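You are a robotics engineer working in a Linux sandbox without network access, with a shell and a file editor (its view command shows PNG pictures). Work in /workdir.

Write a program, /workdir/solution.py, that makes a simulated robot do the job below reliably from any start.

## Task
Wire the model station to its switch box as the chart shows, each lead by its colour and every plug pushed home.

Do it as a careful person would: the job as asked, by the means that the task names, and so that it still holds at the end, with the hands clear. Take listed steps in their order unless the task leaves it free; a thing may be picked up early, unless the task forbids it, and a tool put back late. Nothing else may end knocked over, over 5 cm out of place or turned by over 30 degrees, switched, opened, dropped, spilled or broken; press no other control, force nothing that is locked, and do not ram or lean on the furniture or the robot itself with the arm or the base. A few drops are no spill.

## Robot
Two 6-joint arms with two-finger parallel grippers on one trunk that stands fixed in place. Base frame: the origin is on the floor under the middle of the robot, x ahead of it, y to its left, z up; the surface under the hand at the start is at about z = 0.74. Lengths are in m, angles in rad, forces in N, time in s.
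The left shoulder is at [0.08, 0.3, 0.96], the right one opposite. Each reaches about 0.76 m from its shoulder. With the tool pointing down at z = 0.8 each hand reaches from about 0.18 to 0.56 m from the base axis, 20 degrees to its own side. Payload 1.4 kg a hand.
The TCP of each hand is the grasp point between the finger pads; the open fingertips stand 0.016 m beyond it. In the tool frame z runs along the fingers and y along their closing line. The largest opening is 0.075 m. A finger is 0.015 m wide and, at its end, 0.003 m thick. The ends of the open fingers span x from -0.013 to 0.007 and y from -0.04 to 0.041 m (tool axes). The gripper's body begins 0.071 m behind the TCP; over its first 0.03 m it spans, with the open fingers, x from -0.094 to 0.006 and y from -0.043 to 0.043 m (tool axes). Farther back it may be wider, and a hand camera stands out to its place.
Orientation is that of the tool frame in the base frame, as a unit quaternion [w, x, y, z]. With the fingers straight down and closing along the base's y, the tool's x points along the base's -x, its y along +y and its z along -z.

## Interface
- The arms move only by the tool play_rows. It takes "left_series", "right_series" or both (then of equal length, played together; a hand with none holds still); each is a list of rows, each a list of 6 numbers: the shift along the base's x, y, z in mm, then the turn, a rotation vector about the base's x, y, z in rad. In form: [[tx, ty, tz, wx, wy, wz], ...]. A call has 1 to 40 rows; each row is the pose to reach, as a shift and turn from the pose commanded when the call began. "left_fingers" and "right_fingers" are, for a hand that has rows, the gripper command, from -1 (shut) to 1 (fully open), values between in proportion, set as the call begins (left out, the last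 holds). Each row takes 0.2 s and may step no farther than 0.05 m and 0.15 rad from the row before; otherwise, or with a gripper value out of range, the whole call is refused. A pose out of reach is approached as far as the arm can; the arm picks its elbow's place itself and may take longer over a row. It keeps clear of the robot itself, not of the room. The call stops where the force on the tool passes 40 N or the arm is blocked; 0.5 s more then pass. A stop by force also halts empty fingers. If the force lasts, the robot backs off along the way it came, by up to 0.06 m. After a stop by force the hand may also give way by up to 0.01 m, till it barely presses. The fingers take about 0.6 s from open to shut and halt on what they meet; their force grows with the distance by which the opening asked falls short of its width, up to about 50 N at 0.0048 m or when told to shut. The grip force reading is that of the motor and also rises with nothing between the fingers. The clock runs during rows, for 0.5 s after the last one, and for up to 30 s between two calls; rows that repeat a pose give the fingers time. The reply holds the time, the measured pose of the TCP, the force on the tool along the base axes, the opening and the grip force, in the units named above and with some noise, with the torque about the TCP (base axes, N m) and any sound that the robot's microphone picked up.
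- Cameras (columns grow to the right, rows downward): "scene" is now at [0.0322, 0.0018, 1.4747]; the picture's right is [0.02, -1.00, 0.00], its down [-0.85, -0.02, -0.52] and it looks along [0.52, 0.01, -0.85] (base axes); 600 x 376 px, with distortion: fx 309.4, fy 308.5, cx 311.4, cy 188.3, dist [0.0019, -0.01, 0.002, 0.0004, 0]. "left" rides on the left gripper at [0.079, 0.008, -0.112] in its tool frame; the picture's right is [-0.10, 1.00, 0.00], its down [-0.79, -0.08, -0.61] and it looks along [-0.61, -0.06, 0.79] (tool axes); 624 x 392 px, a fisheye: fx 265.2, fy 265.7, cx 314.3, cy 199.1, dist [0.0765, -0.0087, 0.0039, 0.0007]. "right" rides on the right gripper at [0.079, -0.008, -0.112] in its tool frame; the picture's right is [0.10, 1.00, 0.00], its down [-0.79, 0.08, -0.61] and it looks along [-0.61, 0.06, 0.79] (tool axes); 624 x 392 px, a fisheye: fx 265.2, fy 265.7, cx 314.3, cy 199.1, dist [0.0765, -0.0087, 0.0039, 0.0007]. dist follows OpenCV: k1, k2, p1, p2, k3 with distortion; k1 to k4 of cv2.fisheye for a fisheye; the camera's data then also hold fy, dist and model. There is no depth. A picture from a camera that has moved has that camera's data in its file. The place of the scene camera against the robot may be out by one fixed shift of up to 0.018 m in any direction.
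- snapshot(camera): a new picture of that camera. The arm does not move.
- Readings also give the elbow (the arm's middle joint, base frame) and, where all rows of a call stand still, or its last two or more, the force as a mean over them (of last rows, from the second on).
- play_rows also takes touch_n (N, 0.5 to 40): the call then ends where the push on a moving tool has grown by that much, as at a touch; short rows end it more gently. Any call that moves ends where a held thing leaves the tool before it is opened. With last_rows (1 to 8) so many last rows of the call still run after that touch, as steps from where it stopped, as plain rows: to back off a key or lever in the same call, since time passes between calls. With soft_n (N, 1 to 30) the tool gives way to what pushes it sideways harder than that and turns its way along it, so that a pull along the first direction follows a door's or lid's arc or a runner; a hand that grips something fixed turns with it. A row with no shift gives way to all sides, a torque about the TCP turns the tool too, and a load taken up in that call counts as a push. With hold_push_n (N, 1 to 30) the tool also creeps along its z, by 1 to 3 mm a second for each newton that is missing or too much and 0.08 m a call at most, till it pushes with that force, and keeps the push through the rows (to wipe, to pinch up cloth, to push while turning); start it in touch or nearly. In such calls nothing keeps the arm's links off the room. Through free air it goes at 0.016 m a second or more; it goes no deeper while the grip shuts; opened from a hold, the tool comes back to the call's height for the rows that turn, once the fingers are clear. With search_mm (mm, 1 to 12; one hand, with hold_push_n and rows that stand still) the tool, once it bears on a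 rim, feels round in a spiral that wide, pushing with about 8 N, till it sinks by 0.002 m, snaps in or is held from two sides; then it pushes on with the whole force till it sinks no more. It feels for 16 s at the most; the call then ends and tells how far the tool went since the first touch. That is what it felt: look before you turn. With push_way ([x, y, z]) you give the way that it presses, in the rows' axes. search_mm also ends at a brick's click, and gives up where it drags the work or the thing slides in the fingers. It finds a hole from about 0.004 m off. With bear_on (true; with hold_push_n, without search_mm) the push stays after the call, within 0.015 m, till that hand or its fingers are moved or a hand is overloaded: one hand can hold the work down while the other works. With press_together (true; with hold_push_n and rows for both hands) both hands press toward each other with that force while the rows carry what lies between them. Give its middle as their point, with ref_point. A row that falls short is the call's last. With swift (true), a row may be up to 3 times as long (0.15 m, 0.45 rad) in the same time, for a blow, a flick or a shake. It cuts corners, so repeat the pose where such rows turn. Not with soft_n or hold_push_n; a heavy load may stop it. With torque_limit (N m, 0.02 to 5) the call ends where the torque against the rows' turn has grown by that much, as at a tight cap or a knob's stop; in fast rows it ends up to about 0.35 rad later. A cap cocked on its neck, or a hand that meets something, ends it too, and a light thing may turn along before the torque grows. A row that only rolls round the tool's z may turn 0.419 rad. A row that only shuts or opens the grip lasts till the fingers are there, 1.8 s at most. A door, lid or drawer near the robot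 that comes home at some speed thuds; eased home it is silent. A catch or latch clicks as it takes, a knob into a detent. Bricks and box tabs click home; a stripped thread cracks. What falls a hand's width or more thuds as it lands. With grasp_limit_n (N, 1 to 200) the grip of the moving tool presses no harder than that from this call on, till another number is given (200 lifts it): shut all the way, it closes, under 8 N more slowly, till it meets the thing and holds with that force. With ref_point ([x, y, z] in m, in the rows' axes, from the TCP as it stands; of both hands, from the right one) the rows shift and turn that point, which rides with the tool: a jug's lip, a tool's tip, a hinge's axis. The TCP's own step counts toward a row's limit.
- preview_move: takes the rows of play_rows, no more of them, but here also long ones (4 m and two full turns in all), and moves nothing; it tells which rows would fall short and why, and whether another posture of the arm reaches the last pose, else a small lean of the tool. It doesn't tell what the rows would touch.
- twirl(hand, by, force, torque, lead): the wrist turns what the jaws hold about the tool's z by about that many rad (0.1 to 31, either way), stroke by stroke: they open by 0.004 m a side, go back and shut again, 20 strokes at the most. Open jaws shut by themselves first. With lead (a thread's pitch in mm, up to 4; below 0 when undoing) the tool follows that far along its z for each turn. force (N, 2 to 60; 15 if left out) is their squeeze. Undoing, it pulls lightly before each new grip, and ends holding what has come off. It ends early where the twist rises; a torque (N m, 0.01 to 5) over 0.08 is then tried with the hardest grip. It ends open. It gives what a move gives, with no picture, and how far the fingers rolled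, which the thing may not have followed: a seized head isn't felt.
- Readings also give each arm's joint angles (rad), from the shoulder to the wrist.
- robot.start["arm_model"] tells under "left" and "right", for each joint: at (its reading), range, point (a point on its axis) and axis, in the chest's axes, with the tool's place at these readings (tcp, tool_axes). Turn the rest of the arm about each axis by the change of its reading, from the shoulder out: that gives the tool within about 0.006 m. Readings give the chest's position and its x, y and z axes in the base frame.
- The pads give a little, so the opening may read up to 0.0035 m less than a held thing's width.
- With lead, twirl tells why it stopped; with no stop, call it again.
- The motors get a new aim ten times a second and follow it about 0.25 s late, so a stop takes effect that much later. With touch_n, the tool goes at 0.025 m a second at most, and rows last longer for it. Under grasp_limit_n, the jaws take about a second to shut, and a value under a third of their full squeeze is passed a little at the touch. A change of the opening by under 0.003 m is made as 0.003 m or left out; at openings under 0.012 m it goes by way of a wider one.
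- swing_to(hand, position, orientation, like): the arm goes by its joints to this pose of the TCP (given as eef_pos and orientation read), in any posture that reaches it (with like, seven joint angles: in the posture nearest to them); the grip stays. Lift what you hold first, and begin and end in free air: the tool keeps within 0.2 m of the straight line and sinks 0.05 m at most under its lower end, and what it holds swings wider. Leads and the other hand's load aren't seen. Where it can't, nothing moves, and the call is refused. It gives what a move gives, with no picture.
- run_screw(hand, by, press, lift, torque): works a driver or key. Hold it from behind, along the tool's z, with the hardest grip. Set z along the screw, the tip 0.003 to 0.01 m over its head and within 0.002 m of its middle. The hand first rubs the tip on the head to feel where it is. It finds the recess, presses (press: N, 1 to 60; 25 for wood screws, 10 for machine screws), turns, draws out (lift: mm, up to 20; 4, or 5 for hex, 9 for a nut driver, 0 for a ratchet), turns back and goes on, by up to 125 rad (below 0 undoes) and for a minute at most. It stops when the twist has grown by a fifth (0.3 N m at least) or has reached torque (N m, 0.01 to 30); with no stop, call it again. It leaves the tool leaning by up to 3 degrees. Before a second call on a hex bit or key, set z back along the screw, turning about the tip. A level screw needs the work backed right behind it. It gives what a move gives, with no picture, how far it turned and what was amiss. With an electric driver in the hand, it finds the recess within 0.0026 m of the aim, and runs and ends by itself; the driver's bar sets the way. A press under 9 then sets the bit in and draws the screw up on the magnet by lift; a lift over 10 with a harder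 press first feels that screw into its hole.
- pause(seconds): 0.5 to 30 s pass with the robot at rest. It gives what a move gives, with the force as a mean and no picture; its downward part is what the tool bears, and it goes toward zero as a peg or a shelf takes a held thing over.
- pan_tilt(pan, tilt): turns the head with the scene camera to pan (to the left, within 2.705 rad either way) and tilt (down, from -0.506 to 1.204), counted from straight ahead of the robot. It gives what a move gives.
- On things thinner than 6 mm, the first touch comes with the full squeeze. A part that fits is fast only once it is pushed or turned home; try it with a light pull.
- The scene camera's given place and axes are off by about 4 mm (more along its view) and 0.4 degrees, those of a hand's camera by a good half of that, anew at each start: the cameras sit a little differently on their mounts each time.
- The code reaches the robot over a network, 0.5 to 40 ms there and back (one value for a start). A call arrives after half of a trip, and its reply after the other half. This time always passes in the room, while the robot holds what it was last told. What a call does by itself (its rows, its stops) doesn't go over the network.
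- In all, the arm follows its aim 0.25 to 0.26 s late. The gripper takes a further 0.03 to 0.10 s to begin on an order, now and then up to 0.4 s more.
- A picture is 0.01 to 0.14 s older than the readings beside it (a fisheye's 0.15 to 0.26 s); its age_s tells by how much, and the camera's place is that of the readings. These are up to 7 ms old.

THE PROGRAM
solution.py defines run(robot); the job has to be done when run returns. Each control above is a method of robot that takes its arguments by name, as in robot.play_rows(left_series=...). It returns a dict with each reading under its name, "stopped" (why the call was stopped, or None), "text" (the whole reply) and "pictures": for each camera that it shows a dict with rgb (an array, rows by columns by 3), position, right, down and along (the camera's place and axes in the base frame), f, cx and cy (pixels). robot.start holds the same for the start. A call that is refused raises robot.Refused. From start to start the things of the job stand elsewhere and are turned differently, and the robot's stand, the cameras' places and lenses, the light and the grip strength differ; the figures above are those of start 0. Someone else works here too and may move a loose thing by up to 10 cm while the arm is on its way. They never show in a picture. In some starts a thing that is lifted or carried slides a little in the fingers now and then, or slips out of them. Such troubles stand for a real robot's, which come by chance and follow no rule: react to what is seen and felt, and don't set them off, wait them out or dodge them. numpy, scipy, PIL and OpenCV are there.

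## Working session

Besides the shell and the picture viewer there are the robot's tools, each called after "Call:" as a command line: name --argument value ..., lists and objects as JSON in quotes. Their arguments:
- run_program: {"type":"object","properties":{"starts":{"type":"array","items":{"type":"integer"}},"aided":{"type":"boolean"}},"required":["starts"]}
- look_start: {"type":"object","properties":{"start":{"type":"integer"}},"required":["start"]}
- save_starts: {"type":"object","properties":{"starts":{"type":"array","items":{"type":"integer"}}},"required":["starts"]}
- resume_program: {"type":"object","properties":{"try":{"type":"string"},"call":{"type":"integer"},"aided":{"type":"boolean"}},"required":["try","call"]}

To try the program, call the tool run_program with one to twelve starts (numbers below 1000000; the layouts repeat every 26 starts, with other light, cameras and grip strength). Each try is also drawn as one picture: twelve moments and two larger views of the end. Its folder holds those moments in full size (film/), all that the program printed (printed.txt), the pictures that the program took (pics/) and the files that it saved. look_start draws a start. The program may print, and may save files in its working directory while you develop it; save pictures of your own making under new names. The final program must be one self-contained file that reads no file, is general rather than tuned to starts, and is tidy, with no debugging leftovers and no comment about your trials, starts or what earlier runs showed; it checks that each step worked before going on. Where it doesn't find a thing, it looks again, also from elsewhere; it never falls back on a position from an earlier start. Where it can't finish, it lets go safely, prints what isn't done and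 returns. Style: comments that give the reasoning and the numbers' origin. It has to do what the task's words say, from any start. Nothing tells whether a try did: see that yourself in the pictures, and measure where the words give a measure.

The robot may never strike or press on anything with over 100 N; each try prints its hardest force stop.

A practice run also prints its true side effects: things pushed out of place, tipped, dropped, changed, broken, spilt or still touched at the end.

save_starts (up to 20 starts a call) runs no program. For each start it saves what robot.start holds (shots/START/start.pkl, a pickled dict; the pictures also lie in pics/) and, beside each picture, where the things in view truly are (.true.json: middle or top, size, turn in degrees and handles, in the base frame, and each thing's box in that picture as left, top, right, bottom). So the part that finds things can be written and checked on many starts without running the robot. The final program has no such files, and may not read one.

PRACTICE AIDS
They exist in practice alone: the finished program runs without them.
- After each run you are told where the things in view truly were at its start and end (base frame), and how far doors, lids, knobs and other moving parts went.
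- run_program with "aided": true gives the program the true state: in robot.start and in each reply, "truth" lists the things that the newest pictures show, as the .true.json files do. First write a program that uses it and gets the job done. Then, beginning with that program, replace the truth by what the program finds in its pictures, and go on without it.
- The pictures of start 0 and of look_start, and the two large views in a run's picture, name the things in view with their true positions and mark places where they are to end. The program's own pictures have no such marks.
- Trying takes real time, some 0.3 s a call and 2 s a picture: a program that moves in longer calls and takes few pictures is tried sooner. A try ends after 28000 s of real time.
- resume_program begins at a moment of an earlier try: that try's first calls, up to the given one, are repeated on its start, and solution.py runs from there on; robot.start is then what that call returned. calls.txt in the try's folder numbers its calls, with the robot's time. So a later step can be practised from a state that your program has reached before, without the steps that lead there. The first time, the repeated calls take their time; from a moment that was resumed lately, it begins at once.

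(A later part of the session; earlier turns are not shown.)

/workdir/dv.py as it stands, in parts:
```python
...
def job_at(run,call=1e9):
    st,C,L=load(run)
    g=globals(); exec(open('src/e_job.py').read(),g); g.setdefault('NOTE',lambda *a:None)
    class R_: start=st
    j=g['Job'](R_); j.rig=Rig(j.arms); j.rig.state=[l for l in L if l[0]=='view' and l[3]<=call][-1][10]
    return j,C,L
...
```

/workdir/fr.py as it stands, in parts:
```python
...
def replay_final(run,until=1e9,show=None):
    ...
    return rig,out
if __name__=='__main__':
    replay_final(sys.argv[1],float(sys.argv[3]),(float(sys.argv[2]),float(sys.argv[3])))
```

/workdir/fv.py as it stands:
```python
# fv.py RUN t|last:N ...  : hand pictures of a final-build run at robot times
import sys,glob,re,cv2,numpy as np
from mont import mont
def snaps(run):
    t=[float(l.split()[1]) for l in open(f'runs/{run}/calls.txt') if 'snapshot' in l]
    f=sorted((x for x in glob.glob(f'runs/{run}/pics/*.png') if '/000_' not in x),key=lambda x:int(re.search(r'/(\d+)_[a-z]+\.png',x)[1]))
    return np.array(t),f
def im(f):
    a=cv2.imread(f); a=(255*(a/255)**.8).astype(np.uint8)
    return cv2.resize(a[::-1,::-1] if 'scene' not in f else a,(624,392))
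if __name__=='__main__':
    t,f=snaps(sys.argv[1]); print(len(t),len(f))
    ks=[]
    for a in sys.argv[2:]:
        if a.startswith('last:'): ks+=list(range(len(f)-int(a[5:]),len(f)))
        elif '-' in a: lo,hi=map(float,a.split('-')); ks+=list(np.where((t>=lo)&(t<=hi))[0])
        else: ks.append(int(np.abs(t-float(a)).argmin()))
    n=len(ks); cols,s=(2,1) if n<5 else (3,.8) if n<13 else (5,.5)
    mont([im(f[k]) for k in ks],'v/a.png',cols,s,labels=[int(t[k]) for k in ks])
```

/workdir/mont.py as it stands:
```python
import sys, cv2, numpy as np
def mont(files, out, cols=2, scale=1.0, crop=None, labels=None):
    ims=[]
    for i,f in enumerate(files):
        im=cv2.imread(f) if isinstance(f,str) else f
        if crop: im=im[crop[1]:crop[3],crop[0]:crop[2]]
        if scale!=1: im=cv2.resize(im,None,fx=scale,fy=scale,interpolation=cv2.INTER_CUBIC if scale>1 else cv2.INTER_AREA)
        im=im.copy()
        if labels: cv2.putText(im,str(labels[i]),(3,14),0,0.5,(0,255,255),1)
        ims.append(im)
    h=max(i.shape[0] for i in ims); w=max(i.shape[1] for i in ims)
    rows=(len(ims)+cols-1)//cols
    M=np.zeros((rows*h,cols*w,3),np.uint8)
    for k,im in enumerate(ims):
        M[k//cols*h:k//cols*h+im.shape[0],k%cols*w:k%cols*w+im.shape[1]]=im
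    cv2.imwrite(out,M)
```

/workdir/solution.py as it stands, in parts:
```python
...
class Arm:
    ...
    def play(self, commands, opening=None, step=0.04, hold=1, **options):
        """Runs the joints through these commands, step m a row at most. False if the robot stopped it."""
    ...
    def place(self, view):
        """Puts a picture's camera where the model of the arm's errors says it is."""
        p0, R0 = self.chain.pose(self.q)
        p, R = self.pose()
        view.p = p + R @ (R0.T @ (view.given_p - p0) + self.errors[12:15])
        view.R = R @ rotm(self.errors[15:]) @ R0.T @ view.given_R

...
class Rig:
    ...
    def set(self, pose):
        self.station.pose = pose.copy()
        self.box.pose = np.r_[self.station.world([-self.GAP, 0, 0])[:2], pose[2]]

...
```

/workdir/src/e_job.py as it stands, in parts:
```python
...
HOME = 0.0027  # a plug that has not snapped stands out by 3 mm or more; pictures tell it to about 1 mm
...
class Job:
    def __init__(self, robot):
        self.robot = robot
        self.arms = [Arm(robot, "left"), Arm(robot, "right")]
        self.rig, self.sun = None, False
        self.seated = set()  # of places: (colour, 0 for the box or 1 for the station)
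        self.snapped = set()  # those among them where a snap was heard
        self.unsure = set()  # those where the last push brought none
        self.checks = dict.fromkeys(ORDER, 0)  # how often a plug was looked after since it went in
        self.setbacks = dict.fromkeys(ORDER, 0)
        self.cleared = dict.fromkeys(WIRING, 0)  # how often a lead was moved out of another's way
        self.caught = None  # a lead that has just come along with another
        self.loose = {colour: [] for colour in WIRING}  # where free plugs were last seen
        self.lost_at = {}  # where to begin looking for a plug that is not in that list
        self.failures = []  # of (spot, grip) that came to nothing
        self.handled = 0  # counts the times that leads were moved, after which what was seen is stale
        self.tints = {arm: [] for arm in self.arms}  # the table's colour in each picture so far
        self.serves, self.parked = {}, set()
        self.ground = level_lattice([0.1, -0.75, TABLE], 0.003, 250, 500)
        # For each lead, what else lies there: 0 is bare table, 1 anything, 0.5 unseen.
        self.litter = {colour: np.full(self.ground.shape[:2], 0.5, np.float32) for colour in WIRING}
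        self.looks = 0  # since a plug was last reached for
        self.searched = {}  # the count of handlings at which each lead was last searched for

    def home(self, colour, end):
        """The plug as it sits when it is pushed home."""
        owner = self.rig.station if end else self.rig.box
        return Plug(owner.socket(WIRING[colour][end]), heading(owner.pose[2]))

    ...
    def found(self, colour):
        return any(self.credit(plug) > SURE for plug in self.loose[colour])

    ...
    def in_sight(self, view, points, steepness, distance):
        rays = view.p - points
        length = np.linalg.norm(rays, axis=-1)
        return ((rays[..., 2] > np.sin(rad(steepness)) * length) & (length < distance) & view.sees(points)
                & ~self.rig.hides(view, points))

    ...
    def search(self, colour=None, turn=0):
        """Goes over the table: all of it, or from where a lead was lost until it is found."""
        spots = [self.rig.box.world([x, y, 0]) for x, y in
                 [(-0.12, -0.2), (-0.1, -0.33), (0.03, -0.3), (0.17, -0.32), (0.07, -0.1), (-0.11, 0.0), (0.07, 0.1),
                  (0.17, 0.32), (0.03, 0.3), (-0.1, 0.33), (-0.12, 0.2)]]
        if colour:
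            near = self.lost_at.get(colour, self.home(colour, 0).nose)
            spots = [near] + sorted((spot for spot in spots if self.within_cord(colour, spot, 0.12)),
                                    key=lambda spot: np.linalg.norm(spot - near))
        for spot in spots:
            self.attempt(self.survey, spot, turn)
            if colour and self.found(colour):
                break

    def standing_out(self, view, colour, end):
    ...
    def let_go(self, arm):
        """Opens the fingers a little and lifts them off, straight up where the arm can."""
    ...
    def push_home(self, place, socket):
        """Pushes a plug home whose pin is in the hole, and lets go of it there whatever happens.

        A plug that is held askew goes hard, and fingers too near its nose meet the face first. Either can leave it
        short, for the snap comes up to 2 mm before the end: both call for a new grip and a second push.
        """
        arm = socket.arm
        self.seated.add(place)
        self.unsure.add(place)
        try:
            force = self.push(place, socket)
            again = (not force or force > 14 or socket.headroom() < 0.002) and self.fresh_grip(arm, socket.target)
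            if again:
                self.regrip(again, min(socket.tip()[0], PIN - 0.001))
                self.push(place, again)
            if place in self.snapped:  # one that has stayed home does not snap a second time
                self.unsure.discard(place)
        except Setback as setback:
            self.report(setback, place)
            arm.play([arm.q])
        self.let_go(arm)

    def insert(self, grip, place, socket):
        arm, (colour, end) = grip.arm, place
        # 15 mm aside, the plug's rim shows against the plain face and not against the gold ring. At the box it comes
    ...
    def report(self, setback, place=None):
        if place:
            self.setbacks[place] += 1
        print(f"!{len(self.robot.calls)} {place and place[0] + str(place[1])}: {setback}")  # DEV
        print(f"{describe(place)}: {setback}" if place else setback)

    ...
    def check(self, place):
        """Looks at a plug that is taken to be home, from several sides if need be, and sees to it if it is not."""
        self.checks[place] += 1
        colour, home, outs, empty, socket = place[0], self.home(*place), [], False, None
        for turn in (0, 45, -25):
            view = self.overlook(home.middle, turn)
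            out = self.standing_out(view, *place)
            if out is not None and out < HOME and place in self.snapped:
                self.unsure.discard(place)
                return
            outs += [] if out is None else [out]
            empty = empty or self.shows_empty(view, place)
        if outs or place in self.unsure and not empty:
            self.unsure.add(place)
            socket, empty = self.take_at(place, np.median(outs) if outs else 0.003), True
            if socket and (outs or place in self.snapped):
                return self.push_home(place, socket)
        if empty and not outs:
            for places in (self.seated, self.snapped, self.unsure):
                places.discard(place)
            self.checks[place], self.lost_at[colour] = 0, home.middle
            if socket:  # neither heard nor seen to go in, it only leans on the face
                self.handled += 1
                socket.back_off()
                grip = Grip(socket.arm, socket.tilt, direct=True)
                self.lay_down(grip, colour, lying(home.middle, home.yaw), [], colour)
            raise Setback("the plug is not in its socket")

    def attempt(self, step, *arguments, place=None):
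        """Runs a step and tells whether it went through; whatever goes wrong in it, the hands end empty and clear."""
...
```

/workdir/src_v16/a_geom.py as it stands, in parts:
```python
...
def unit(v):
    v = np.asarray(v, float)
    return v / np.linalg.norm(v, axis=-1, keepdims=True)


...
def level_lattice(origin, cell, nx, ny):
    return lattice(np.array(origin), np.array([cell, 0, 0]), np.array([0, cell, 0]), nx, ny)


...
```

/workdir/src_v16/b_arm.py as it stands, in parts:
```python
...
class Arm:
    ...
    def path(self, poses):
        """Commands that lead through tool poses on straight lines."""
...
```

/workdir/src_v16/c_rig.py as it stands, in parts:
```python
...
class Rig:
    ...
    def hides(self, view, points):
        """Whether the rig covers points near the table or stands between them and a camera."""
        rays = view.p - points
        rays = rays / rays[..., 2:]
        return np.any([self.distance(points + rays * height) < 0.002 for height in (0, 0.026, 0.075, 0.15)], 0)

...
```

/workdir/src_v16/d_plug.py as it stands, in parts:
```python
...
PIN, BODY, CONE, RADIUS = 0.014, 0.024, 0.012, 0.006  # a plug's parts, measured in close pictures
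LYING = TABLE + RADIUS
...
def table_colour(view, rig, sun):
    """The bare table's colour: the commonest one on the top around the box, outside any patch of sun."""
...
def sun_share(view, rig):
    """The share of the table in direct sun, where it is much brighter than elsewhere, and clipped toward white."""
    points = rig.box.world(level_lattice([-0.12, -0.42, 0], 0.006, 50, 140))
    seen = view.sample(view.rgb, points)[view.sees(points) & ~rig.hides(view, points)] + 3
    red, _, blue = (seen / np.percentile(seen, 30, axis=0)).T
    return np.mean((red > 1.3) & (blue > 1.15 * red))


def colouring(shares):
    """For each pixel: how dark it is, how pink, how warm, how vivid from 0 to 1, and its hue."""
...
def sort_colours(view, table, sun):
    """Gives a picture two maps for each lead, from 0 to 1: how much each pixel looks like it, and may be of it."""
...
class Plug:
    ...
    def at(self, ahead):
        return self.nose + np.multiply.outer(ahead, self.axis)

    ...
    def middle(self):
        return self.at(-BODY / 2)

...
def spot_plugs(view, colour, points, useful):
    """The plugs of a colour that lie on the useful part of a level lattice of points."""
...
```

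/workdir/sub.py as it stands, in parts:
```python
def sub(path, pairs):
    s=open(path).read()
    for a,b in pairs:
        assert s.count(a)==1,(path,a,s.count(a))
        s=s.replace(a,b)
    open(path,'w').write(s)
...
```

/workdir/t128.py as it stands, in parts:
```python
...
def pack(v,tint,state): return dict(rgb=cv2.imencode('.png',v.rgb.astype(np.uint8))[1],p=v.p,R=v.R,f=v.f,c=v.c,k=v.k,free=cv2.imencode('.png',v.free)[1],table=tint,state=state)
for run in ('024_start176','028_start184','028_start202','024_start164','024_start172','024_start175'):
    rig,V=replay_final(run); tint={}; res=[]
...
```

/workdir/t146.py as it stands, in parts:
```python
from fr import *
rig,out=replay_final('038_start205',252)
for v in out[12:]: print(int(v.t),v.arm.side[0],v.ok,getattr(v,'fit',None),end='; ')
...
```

View /workdir/v/a.png

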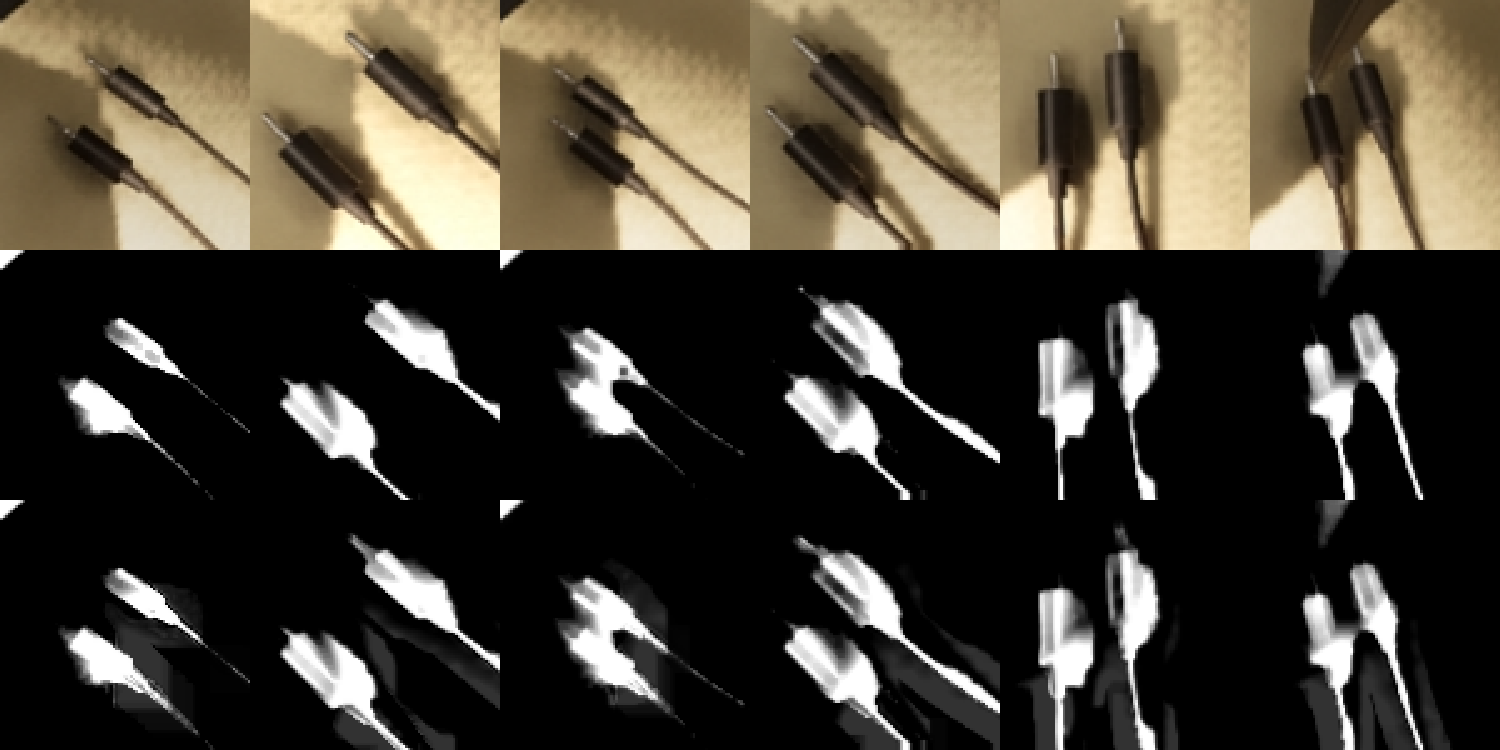

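```bash
cd /workdir && cat > t155.py <<'EOF'
from fr import *
def darkmap(v,k):
    dark,pink,warm,vivid,hue=colouring(v.shares)
    _,_,_,soft,_=colouring(cv2.GaussianBlur(v.shares,(0,0),2))
    tinted=np.minimum(cv2.GaussianBlur(vivid,(0,0),1),2*soft)
    if k==0: d=np.clip((dark-.35)/.3,0,1)
    else:
        deepest=cv2.dilate(cv2.blur(dark,(3,3)),np.ones((13,13)))
        d=np.clip(dark/.15-1.5,0,1)*np.clip((dark-deepest+k)/.2,0,1)
    return cv2.morphologyEx(d*np.clip(3-4*tinted,0,1),cv2.MORPH_CLOSE,np.ones((3,3)))
if __name__=='__main__':
  run=sys.argv[1]; t0,t1=float(sys.argv[2]),float(sys.argv[3])
  rig,V=replay_final(run,t1)
  job=Job.__new__(Job); job.rig=rig
  sun=np.median([sun_share(v,rig) for v in V[:12]])>.1; print('sun',sun)
  tints={a:np.median([t for t in (table_colour(v,rig,sun) for v in V if v.arm.side==a) if t is not None],0) for a in ('left','right')}
  for v in V:
    if v.t>=t0 and v.p[2]>.93 and v.R[2,2]<-.3:
        t=table_colour(v,rig,sun); u=tints[v.arm.side]
        odd=t is None or np.ptp(np.log(t/u))>(.06 if sun else .15)
        sort_colours(v,u if odd else t,sun)
        P=v.p+.07*unit(v.R[:,2]*[1,1,0])
        pts=level_lattice(np.r_[P[:2]-.25,LYING],.002,250,250); use=job.in_sight(v,pts,25,.4); out=[]
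        for k in (None,0,.45,.6):
            if k is not None: v.maps['black']=v.maybe['black']=darkmap(v,k)
            out.append(' '.join('%.3f,%.3f,%d:%.2f'%(*p.middle[:2],np.degrees(p.yaw),p.score) for p in spot_plugs(v,'black',pts,use) if not rig.hides(v,p.at(np.linspace(-BODY,0,3))).any()))
        if any(out): print(int(v.t),' | '.join(out))
EOF
python t155.py 051_start249 45 445
```

```text
sun False
45 0.187,-0.141,-64:0.46 |  |  | 
47  | 0.389,-0.386,69:0.81 |  | 0.378,-0.264,-92:0.43
50  |  | 0.444,-0.258,88:0.45 | 
53  | 0.389,-0.387,72:0.85 | 0.364,-0.202,-87:0.62 | 
57  | 0.388,-0.389,71:0.97 0.350,-0.376,78:0.76 |  | 0.350,-0.376,75:0.72
61  | 0.389,-0.388,74:0.50 0.350,-0.374,-111:0.52 | 0.208,-0.148,-93:0.68 | 
74  |  | 0.367,-0.027,91:0.40 | 
87  |  | 0.644,0.154,98:0.57 0.668,0.208,4:0.41 | 0.668,0.208,3:0.41 0.643,0.154,101:0.59
91  | 0.438,0.057,85:0.47 | 0.662,0.211,9:0.45 | 0.662,0.211,9:0.46
95  |  | 0.512,0.249,148:0.43 | 0.508,0.251,147:0.56
99  |  | 0.374,0.080,84:0.43 | 
137  | 0.388,-0.388,71:0.78 0.350,-0.376,-106:0.52 | 0.449,-0.125,88:0.51 | 0.450,-0.126,88:0.43
223  |  | 0.212,-0.142,-94:0.69 | 
297  | 0.350,-0.374,79:0.52 |  | 0.300,-0.315,12:0.41
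304  |  | 0.366,-0.160,-94:0.47 | 0.366,-0.161,-94:0.43
309 0.351,-0.376,-108:0.41 |  |  | 
319  | 0.431,-0.168,87:0.62 0.433,-0.121,-90:0.70 | 0.212,-0.142,-86:0.61 0.211,-0.140,-89:0.62 | 
322  | 0.376,-0.372,75:0.53 |  | 0.350,-0.375,74:0.59
338  | 0.439,0.058,86:0.58 |  | 0.438,0.058,85:0.46
342  |  | 0.512,0.248,147:0.46 | 0.508,0.249,151:0.57
347  |  | 0.644,0.154,107:0.68 | 0.643,0.154,106:0.69
357  | 0.436,0.032,87:0.43 0.437,0.049,91:0.69 | 0.149,0.061,171:0.48 | 0.438,0.068,86:0.79 0.436,0.026,-93:0.41 0.150,0.061,172:0.48
365  |  | 0.365,-0.161,-96:0.42 0.370,-0.050,88:0.52 | 
370  |  | 0.203,-0.176,83:0.52 0.366,-0.153,-96:0.55 | 0.366,-0.153,-96:0.43
379 0.348,-0.376,72:0.41 0.374,-0.373,72:0.42 | 0.432,-0.110,-98:0.40 | 0.426,-0.160,85:0.60 | 0.426,-0.160,85:0.61 0.353,-0.378,-104:0.44
387  |  | 0.420,-0.201,-93:0.44 0.420,-0.200,-93:0.46 | 
395  |  | 0.371,0.052,103:0.41 | 0.515,0.245,-38:0.53
400  | 0.222,0.246,82:0.43 | 0.433,0.062,90:0.53 | 0.433,0.065,92:0.57 0.334,0.169,-68:0.41
404  |  | 0.487,0.289,-51:0.49 | 0.488,0.287,-51:0.46
408  | 0.421,0.168,-84:0.42 |  | 0.524,0.252,-69:0.50 0.335,0.167,-70:0.42 0.367,0.193,-70:0.45
416  | 0.430,-0.166,-91:0.59 0.437,0.055,88:0.73 | 0.437,0.055,89:0.76 | 0.437,0.052,88:0.58
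420  | 0.350,-0.375,-114:0.40 |  | 0.298,-0.316,14:0.40
427  |  | 0.364,-0.161,-94:0.46 | 
441  | 0.429,-0.168,89:0.67 0.431,-0.121,-91:0.74 | 0.209,-0.141,-88:0.71 | 
444  | 0.375,-0.371,74:0.54 |  | 0.349,-0.374,73:0.46 0.375,-0.372,72:0.49
```

```bash
cd /workdir && cat > t156.py <<'EOF'
from fr import *
import os
from multiprocessing import Pool
def f(run):
    rig,V=replay_final(run,100)
    s=np.array([sun_share(v,rig) for v in V])
    return '%s cal median %.3f mean %.3f max %.2f | search mean %.3f max %.2f'%(run,np.median(s[:12]),s[:12].mean(),s[:12].max(),s[12:].mean(),s[12:].max())
runs=[r for r in sorted(os.listdir('runs')) if r[:3] in ('045','047','051') or r in ('041_start200','041_start211','038_start205','028_start202') if os.path.exists('shots/'+r.split('start')[1])]
with Pool(2) as p:
    for l in p.map(f,runs): print(l)
EOF
time OMP_NUM_THREADS=1 python t156.py
```

```text
028_start202 cal median 0.000 mean 0.001 max 0.01 | search mean 0.004 max 0.03
038_start205 cal median 0.000 mean 0.007 max 0.08 | search mean 0.003 max 0.02
041_start200 cal median 0.282 mean 0.275 max 0.45 | search mean 0.240 max 0.44
041_start211 cal median 0.002 mean 0.004 max 0.02 | search mean 0.002 max 0.01
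045_start223 cal median 0.001 mean 0.005 max 0.03 | search mean 0.003 max 0.01
045_start227 cal median 0.002 mean 0.004 max 0.02 | search mean 0.005 max 0.01
045_start229 cal median 0.000 mean 0.008 max 0.06 | search mean 0.001 max 0.01
045_start230 cal median 0.000 mean 0.003 max 0.02 | search mean 0.003 max 0.02
045_start231 cal median 0.000 mean 0.006 max 0.07 | search mean 0.003 max 0.02
045_start232 cal median 0.001 mean 0.029 max 0.18 | search mean 0.015 max 0.06
045_start233 cal median 0.000 mean 0.000 max 0.00 | search mean 0.000 max 0.00
045_start234 cal median 0.000 mean 0.001 max 0.01 | search mean 0.001 max 0.01
045_start235 cal median 0.000 mean 0.005 max 0.04 | search mean 0.002 max 0.01
045_start236 cal median 0.000 mean 0.004 max 0.03 | search mean 0.003 max 0.02
045_start237 cal median 0.000 mean 0.003 max 0.02 | search mean 0.000 max 0.00
045_start238 cal median 0.007 mean 0.012 max 0.05 | search mean 0.006 max 0.02
047_start239 cal median 0.000 mean 0.000 max 0.00 | search mean 0.001 max 0.01
047_start240 cal median 0.000 mean 0.004 max 0.03 | search mean 0.001 max 0.01
047_start241 cal median 0.000 mean 0.000 max 0.00 | search mean 0.001 max 0.01
047_start242 cal median 0.010 mean 0.026 max 0.19 | search mean 0.056 max 0.30
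047_start243 cal median 0.000 mean 0.000 max 0.00 | search mean 0.000 max 0.00
047_start244 cal median 0.000 mean 0.000 max 0.01 | search mean 0.000 max 0.00
047_start245 cal median 0.006 mean 0.008 max 0.03 | search mean 0.004 max 0.02
047_start246 cal median 0.000 mean 0.000 max 0.00 | search mean 0.001 max 0.01
047_start247 cal median 0.000 mean 0.004 max 0.02 | search mean 0.004 max 0.02
047_start248 cal median 0.006 mean 0.060 max 0.29 | search mean 0.002 max 0.02
047_start250 cal median 0.001 mean 0.019 max 0.11 | search mean 0.020 max 0.08
047_start252 cal median 0.000 mean 0.007 max 0.04 | search mean 0.004 max 0.03
051_start249 cal median 0.045 mean 0.053 max 0.10 | search mean 0.061 max 0.27
051_start251 cal median 0.009 mean 0.038 max 0.32 | search mean 0.008 max 0.06
051_start253 cal median 0.110 mean 0.134 max 0.43 | search mean 0.030 max 0.31
051_start254 cal median 0.000 mean 0.005 max 0.04 | search mean 0.004 max 0.03
051_start255 cal median 0.000 mean 0.003 max 0.02 | search mean 0.002 max 0.02
051_start256 cal median 0.023 mean 0.055 max 0.16 | search mean 0.021 max 0.11
051_start257 cal median 0.000 mean 0.001 max 0.01 | search mean 0.000 max 0.00
051_start258 cal median 0.000 mean 0.003 max 0.03 | search mean 0.002 max 0.01
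051_start259 cal median 0.000 mean 0.001 max 0.01 | search mean 0.001 max 0.01
051_start260 cal median 0.000 mean 0.003 max 0.03 | search mean 0.002 max 0.02
051_start261 cal median 0.000 mean 0.002 max 0.02 | search mean 0.001 max 0.01
051_start262 cal median 0.000 mean 0.003 max 0.02 | search mean 0.004 max 0.02
real	2m2.381s
user	3m42.031s
sys	0m2.690s
```

View /workdir/runs/051_start251/film.png

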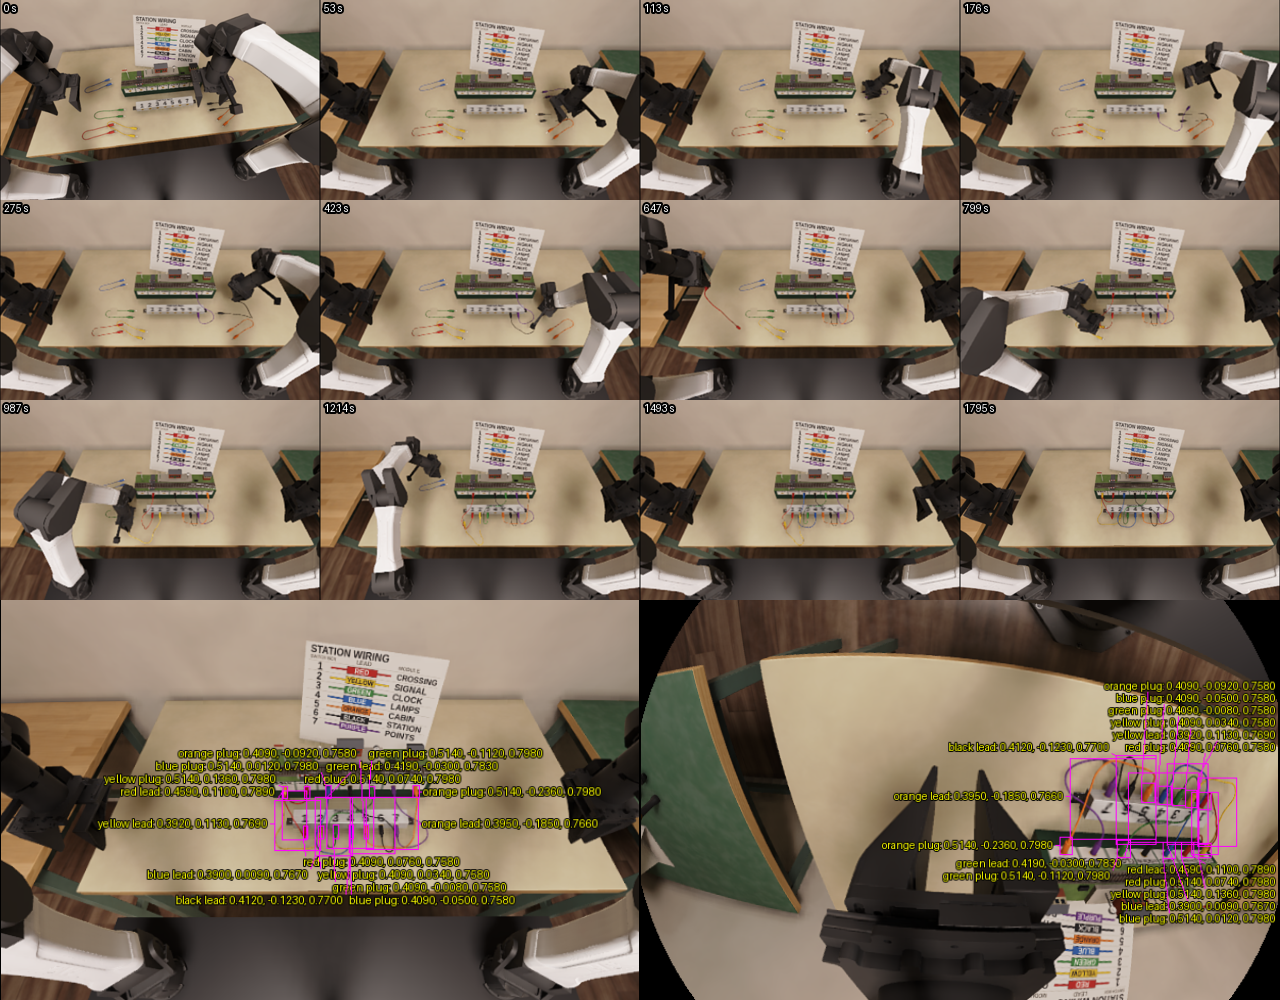

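```bash
cd /workdir && python fv.py 051_start251 815-960; awk '$2>815 && $2<900' runs/051_start251/calls.txt | awk '{printf "%s:%s%s ", $1,$2,substr($4,1,2)}'
```

```text
153 153
596:816.0pl 597:817.1pl 598:818.2pl 599:819.4pl 600:820.5pl 601:821.2pl 602:822.0pl 603:823.1pl 604:823.1sn 605:824.2pl 606:825.1pl 607:826.0pl 608:827.0pl 609:828.9pl 610:828.9sn 611:831.2pl 612:832.3pl 613:833.3pl 614:834.2pl 615:835.3pl 616:835.3sn 617:836.4pl 618:837.3pl 619:838.3pl 620:839.2pl 621:840.1pl 622:842.1pl 623:843.8pl 624:845.5pl 625:847.0pl 626:851.6pl 627:856.9pl 628:859.9pl 629:861.8pl 630:863.3pl 631:866.1pl 632:866.1sn 633:869.8pl 634:869.8sn 635:871.8pl 636:871.8sn 637:872.9pl 638:873.8pl 639:874.8pl 640:875.7pl 641:876.6pl 642:877.6pl 643:878.9pl 644:880.8pl 645:882.6pl 646:883.3pl 647:884.0pl 648:884.8pl 649:886.3pl 650:887.4pl 651:888.4pl 652:889.3pl 653:890.8pl 654:892.4pl 655:894.3pl 656:895.8pl 657:898.4pl 658:898.4sn 
```

View /workdir/v/a.png

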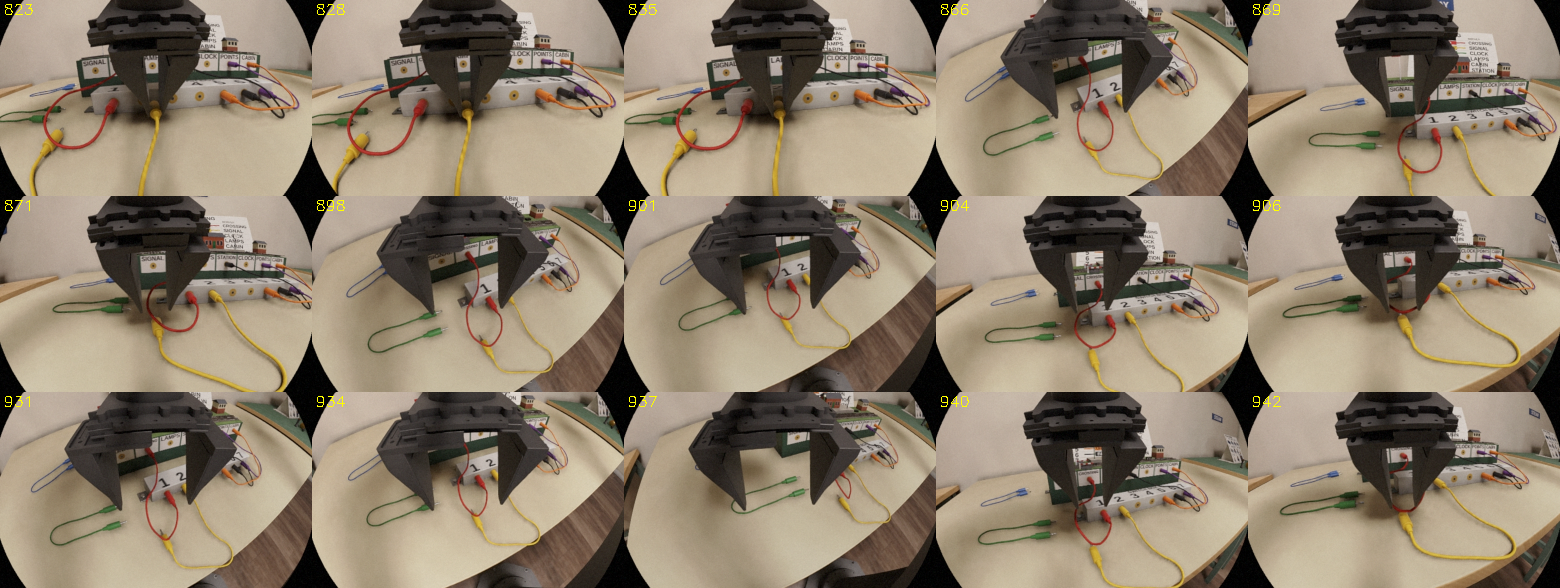

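```bash
cd /workdir && for s in 255 258 259; do echo $s; grep -B9 swing_to runs/051_start$s/calls.txt | awk '{printf "%s:%s%s ", $1,$2,substr($4,1,2)}'; echo; done
python - <<'EOF'
from sub import sub
sub('src/e_job.py',[
('''            self.report(setback, place)
            arm.play([arm.q])
        self.let_go(arm)
''','''            self.report(setback, place)
            arm.play([arm.q])
            if "snap" in arm.sounds:  # it can come in the very call that is stopped
                self.snapped.add(place)
        self.let_go(arm)
'''),
('''        self.unsure = set()  # those where the last push brought none
''','''        self.unsure = set()  # those where the last push brought none, or was cut short
'''),
('''        colour, home, outs, empty, socket = place[0], self.home(*place), [], False, None
''','''        colour, home, outs, empty, socket = place[0], self.home(*place), [], False, None
        # A push that was cut short after the snap may lack a millimetre that no picture shows, so it is repeated once.
        pushed = place in self.snapped and (place not in self.unsure or self.checks[place] > 1)
'''),
('''            if out is not None and out < HOME and place in self.snapped:
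''','''            if out is not None and out < HOME and pushed:
'''),
('''        for spot in spots:
            self.attempt(self.survey, spot, turn)
            if colour and self.found(colour):
                break
''','''        glimpses = []
        for spot in spots:
            self.attempt(self.survey, spot, turn)
            if colour and self.found(colour):
                break
            glimpses += self.loose.get(colour, [])
        # In hard light a plug may show faintly from one side and not at all from the next. A close look will tell.
        if glimpses and not self.loose[colour]:
            plug = max(glimpses, key=self.credit)
            plug.seen, self.loose[colour] = self.handled, [plug]
'''),
])
EOF
python final.py && awk 'length>120' solution.py; diff final_v16.py solution.py
```

```text
255
737:976.4pl 738:978.5pl 739:980.2pl 740:981.9pl 741:987.4pl 742:990.3pl 743:992.2pl 744:993.6pl 745:997.0pl 746:997.9sw 
258
537:719.8pl 538:721.5pl 539:723.2pl 540:724.9pl 541:730.2pl 542:733.3pl 543:735.2pl 544:736.5pl 545:740.1pl 546:741.0sw 
259
612:822.9pl 613:825.0pl 614:826.7pl 615:828.4pl 616:833.8pl 617:836.5pl 618:838.2pl 619:839.5pl 620:843.2pl 621:844.1sw 
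unused last in play
unused p0 in play
unused p in fingers
unused R in fingers
unused points in fingers
unused pixels in slide
unused local in distance
unused reach in track
unused station in learn
unused box in learn
unused contrast in plug_score
unused shows in plug_score
unused pin in press
unused extra in choose_grip
unused turn in hoist
unused R in let_go
unused ways in let_go
unused view in inspect
never used: []
2104 solution.py
1975:        print(f"{describe(place)}: {setback}" if place else setback)
2100:        print("Not done: " + "; ".join(missing) if missing else "All plugs are home.")
1175c1175
<         self.unsure = set()  # those where the last push brought none
---
>         self.unsure = set()  # those where the last push brought none, or was cut short
1441a1442
>         glimpses = []
1445a1447,1451
>             glimpses += self.loose.get(colour, [])
>         # In hard light a plug may show faintly from one side and not at all from the next. A close look will tell.
>         if glimpses and not self.loose[colour]:
>             plug = max(glimpses, key=self.credit)
>             plug.seen, self.loose[colour] = self.handled, [plug]
1879a1886,1887
>             if "snap" in arm.sounds:  # it can come in the very call that is stopped
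>                 self.snapped.add(place)
2012a2021,2022
>         # A push that was cut short after the snap may lack a millimetre that no picture shows, so it is repeated once.
>         pushed = place in self.snapped and (place not in self.unsure or self.checks[place] > 1)
2016c2026
<             if out is not None and out < HOME and place in self.snapped:
---
>             if out is not None and out < HOME and pushed:
```

```bash
cd /workdir && cp solution.py final_v17.py && rm -rf src_v17 && cp -r src src_v17 && python -c "import solution"
```

```text
(no output)
```

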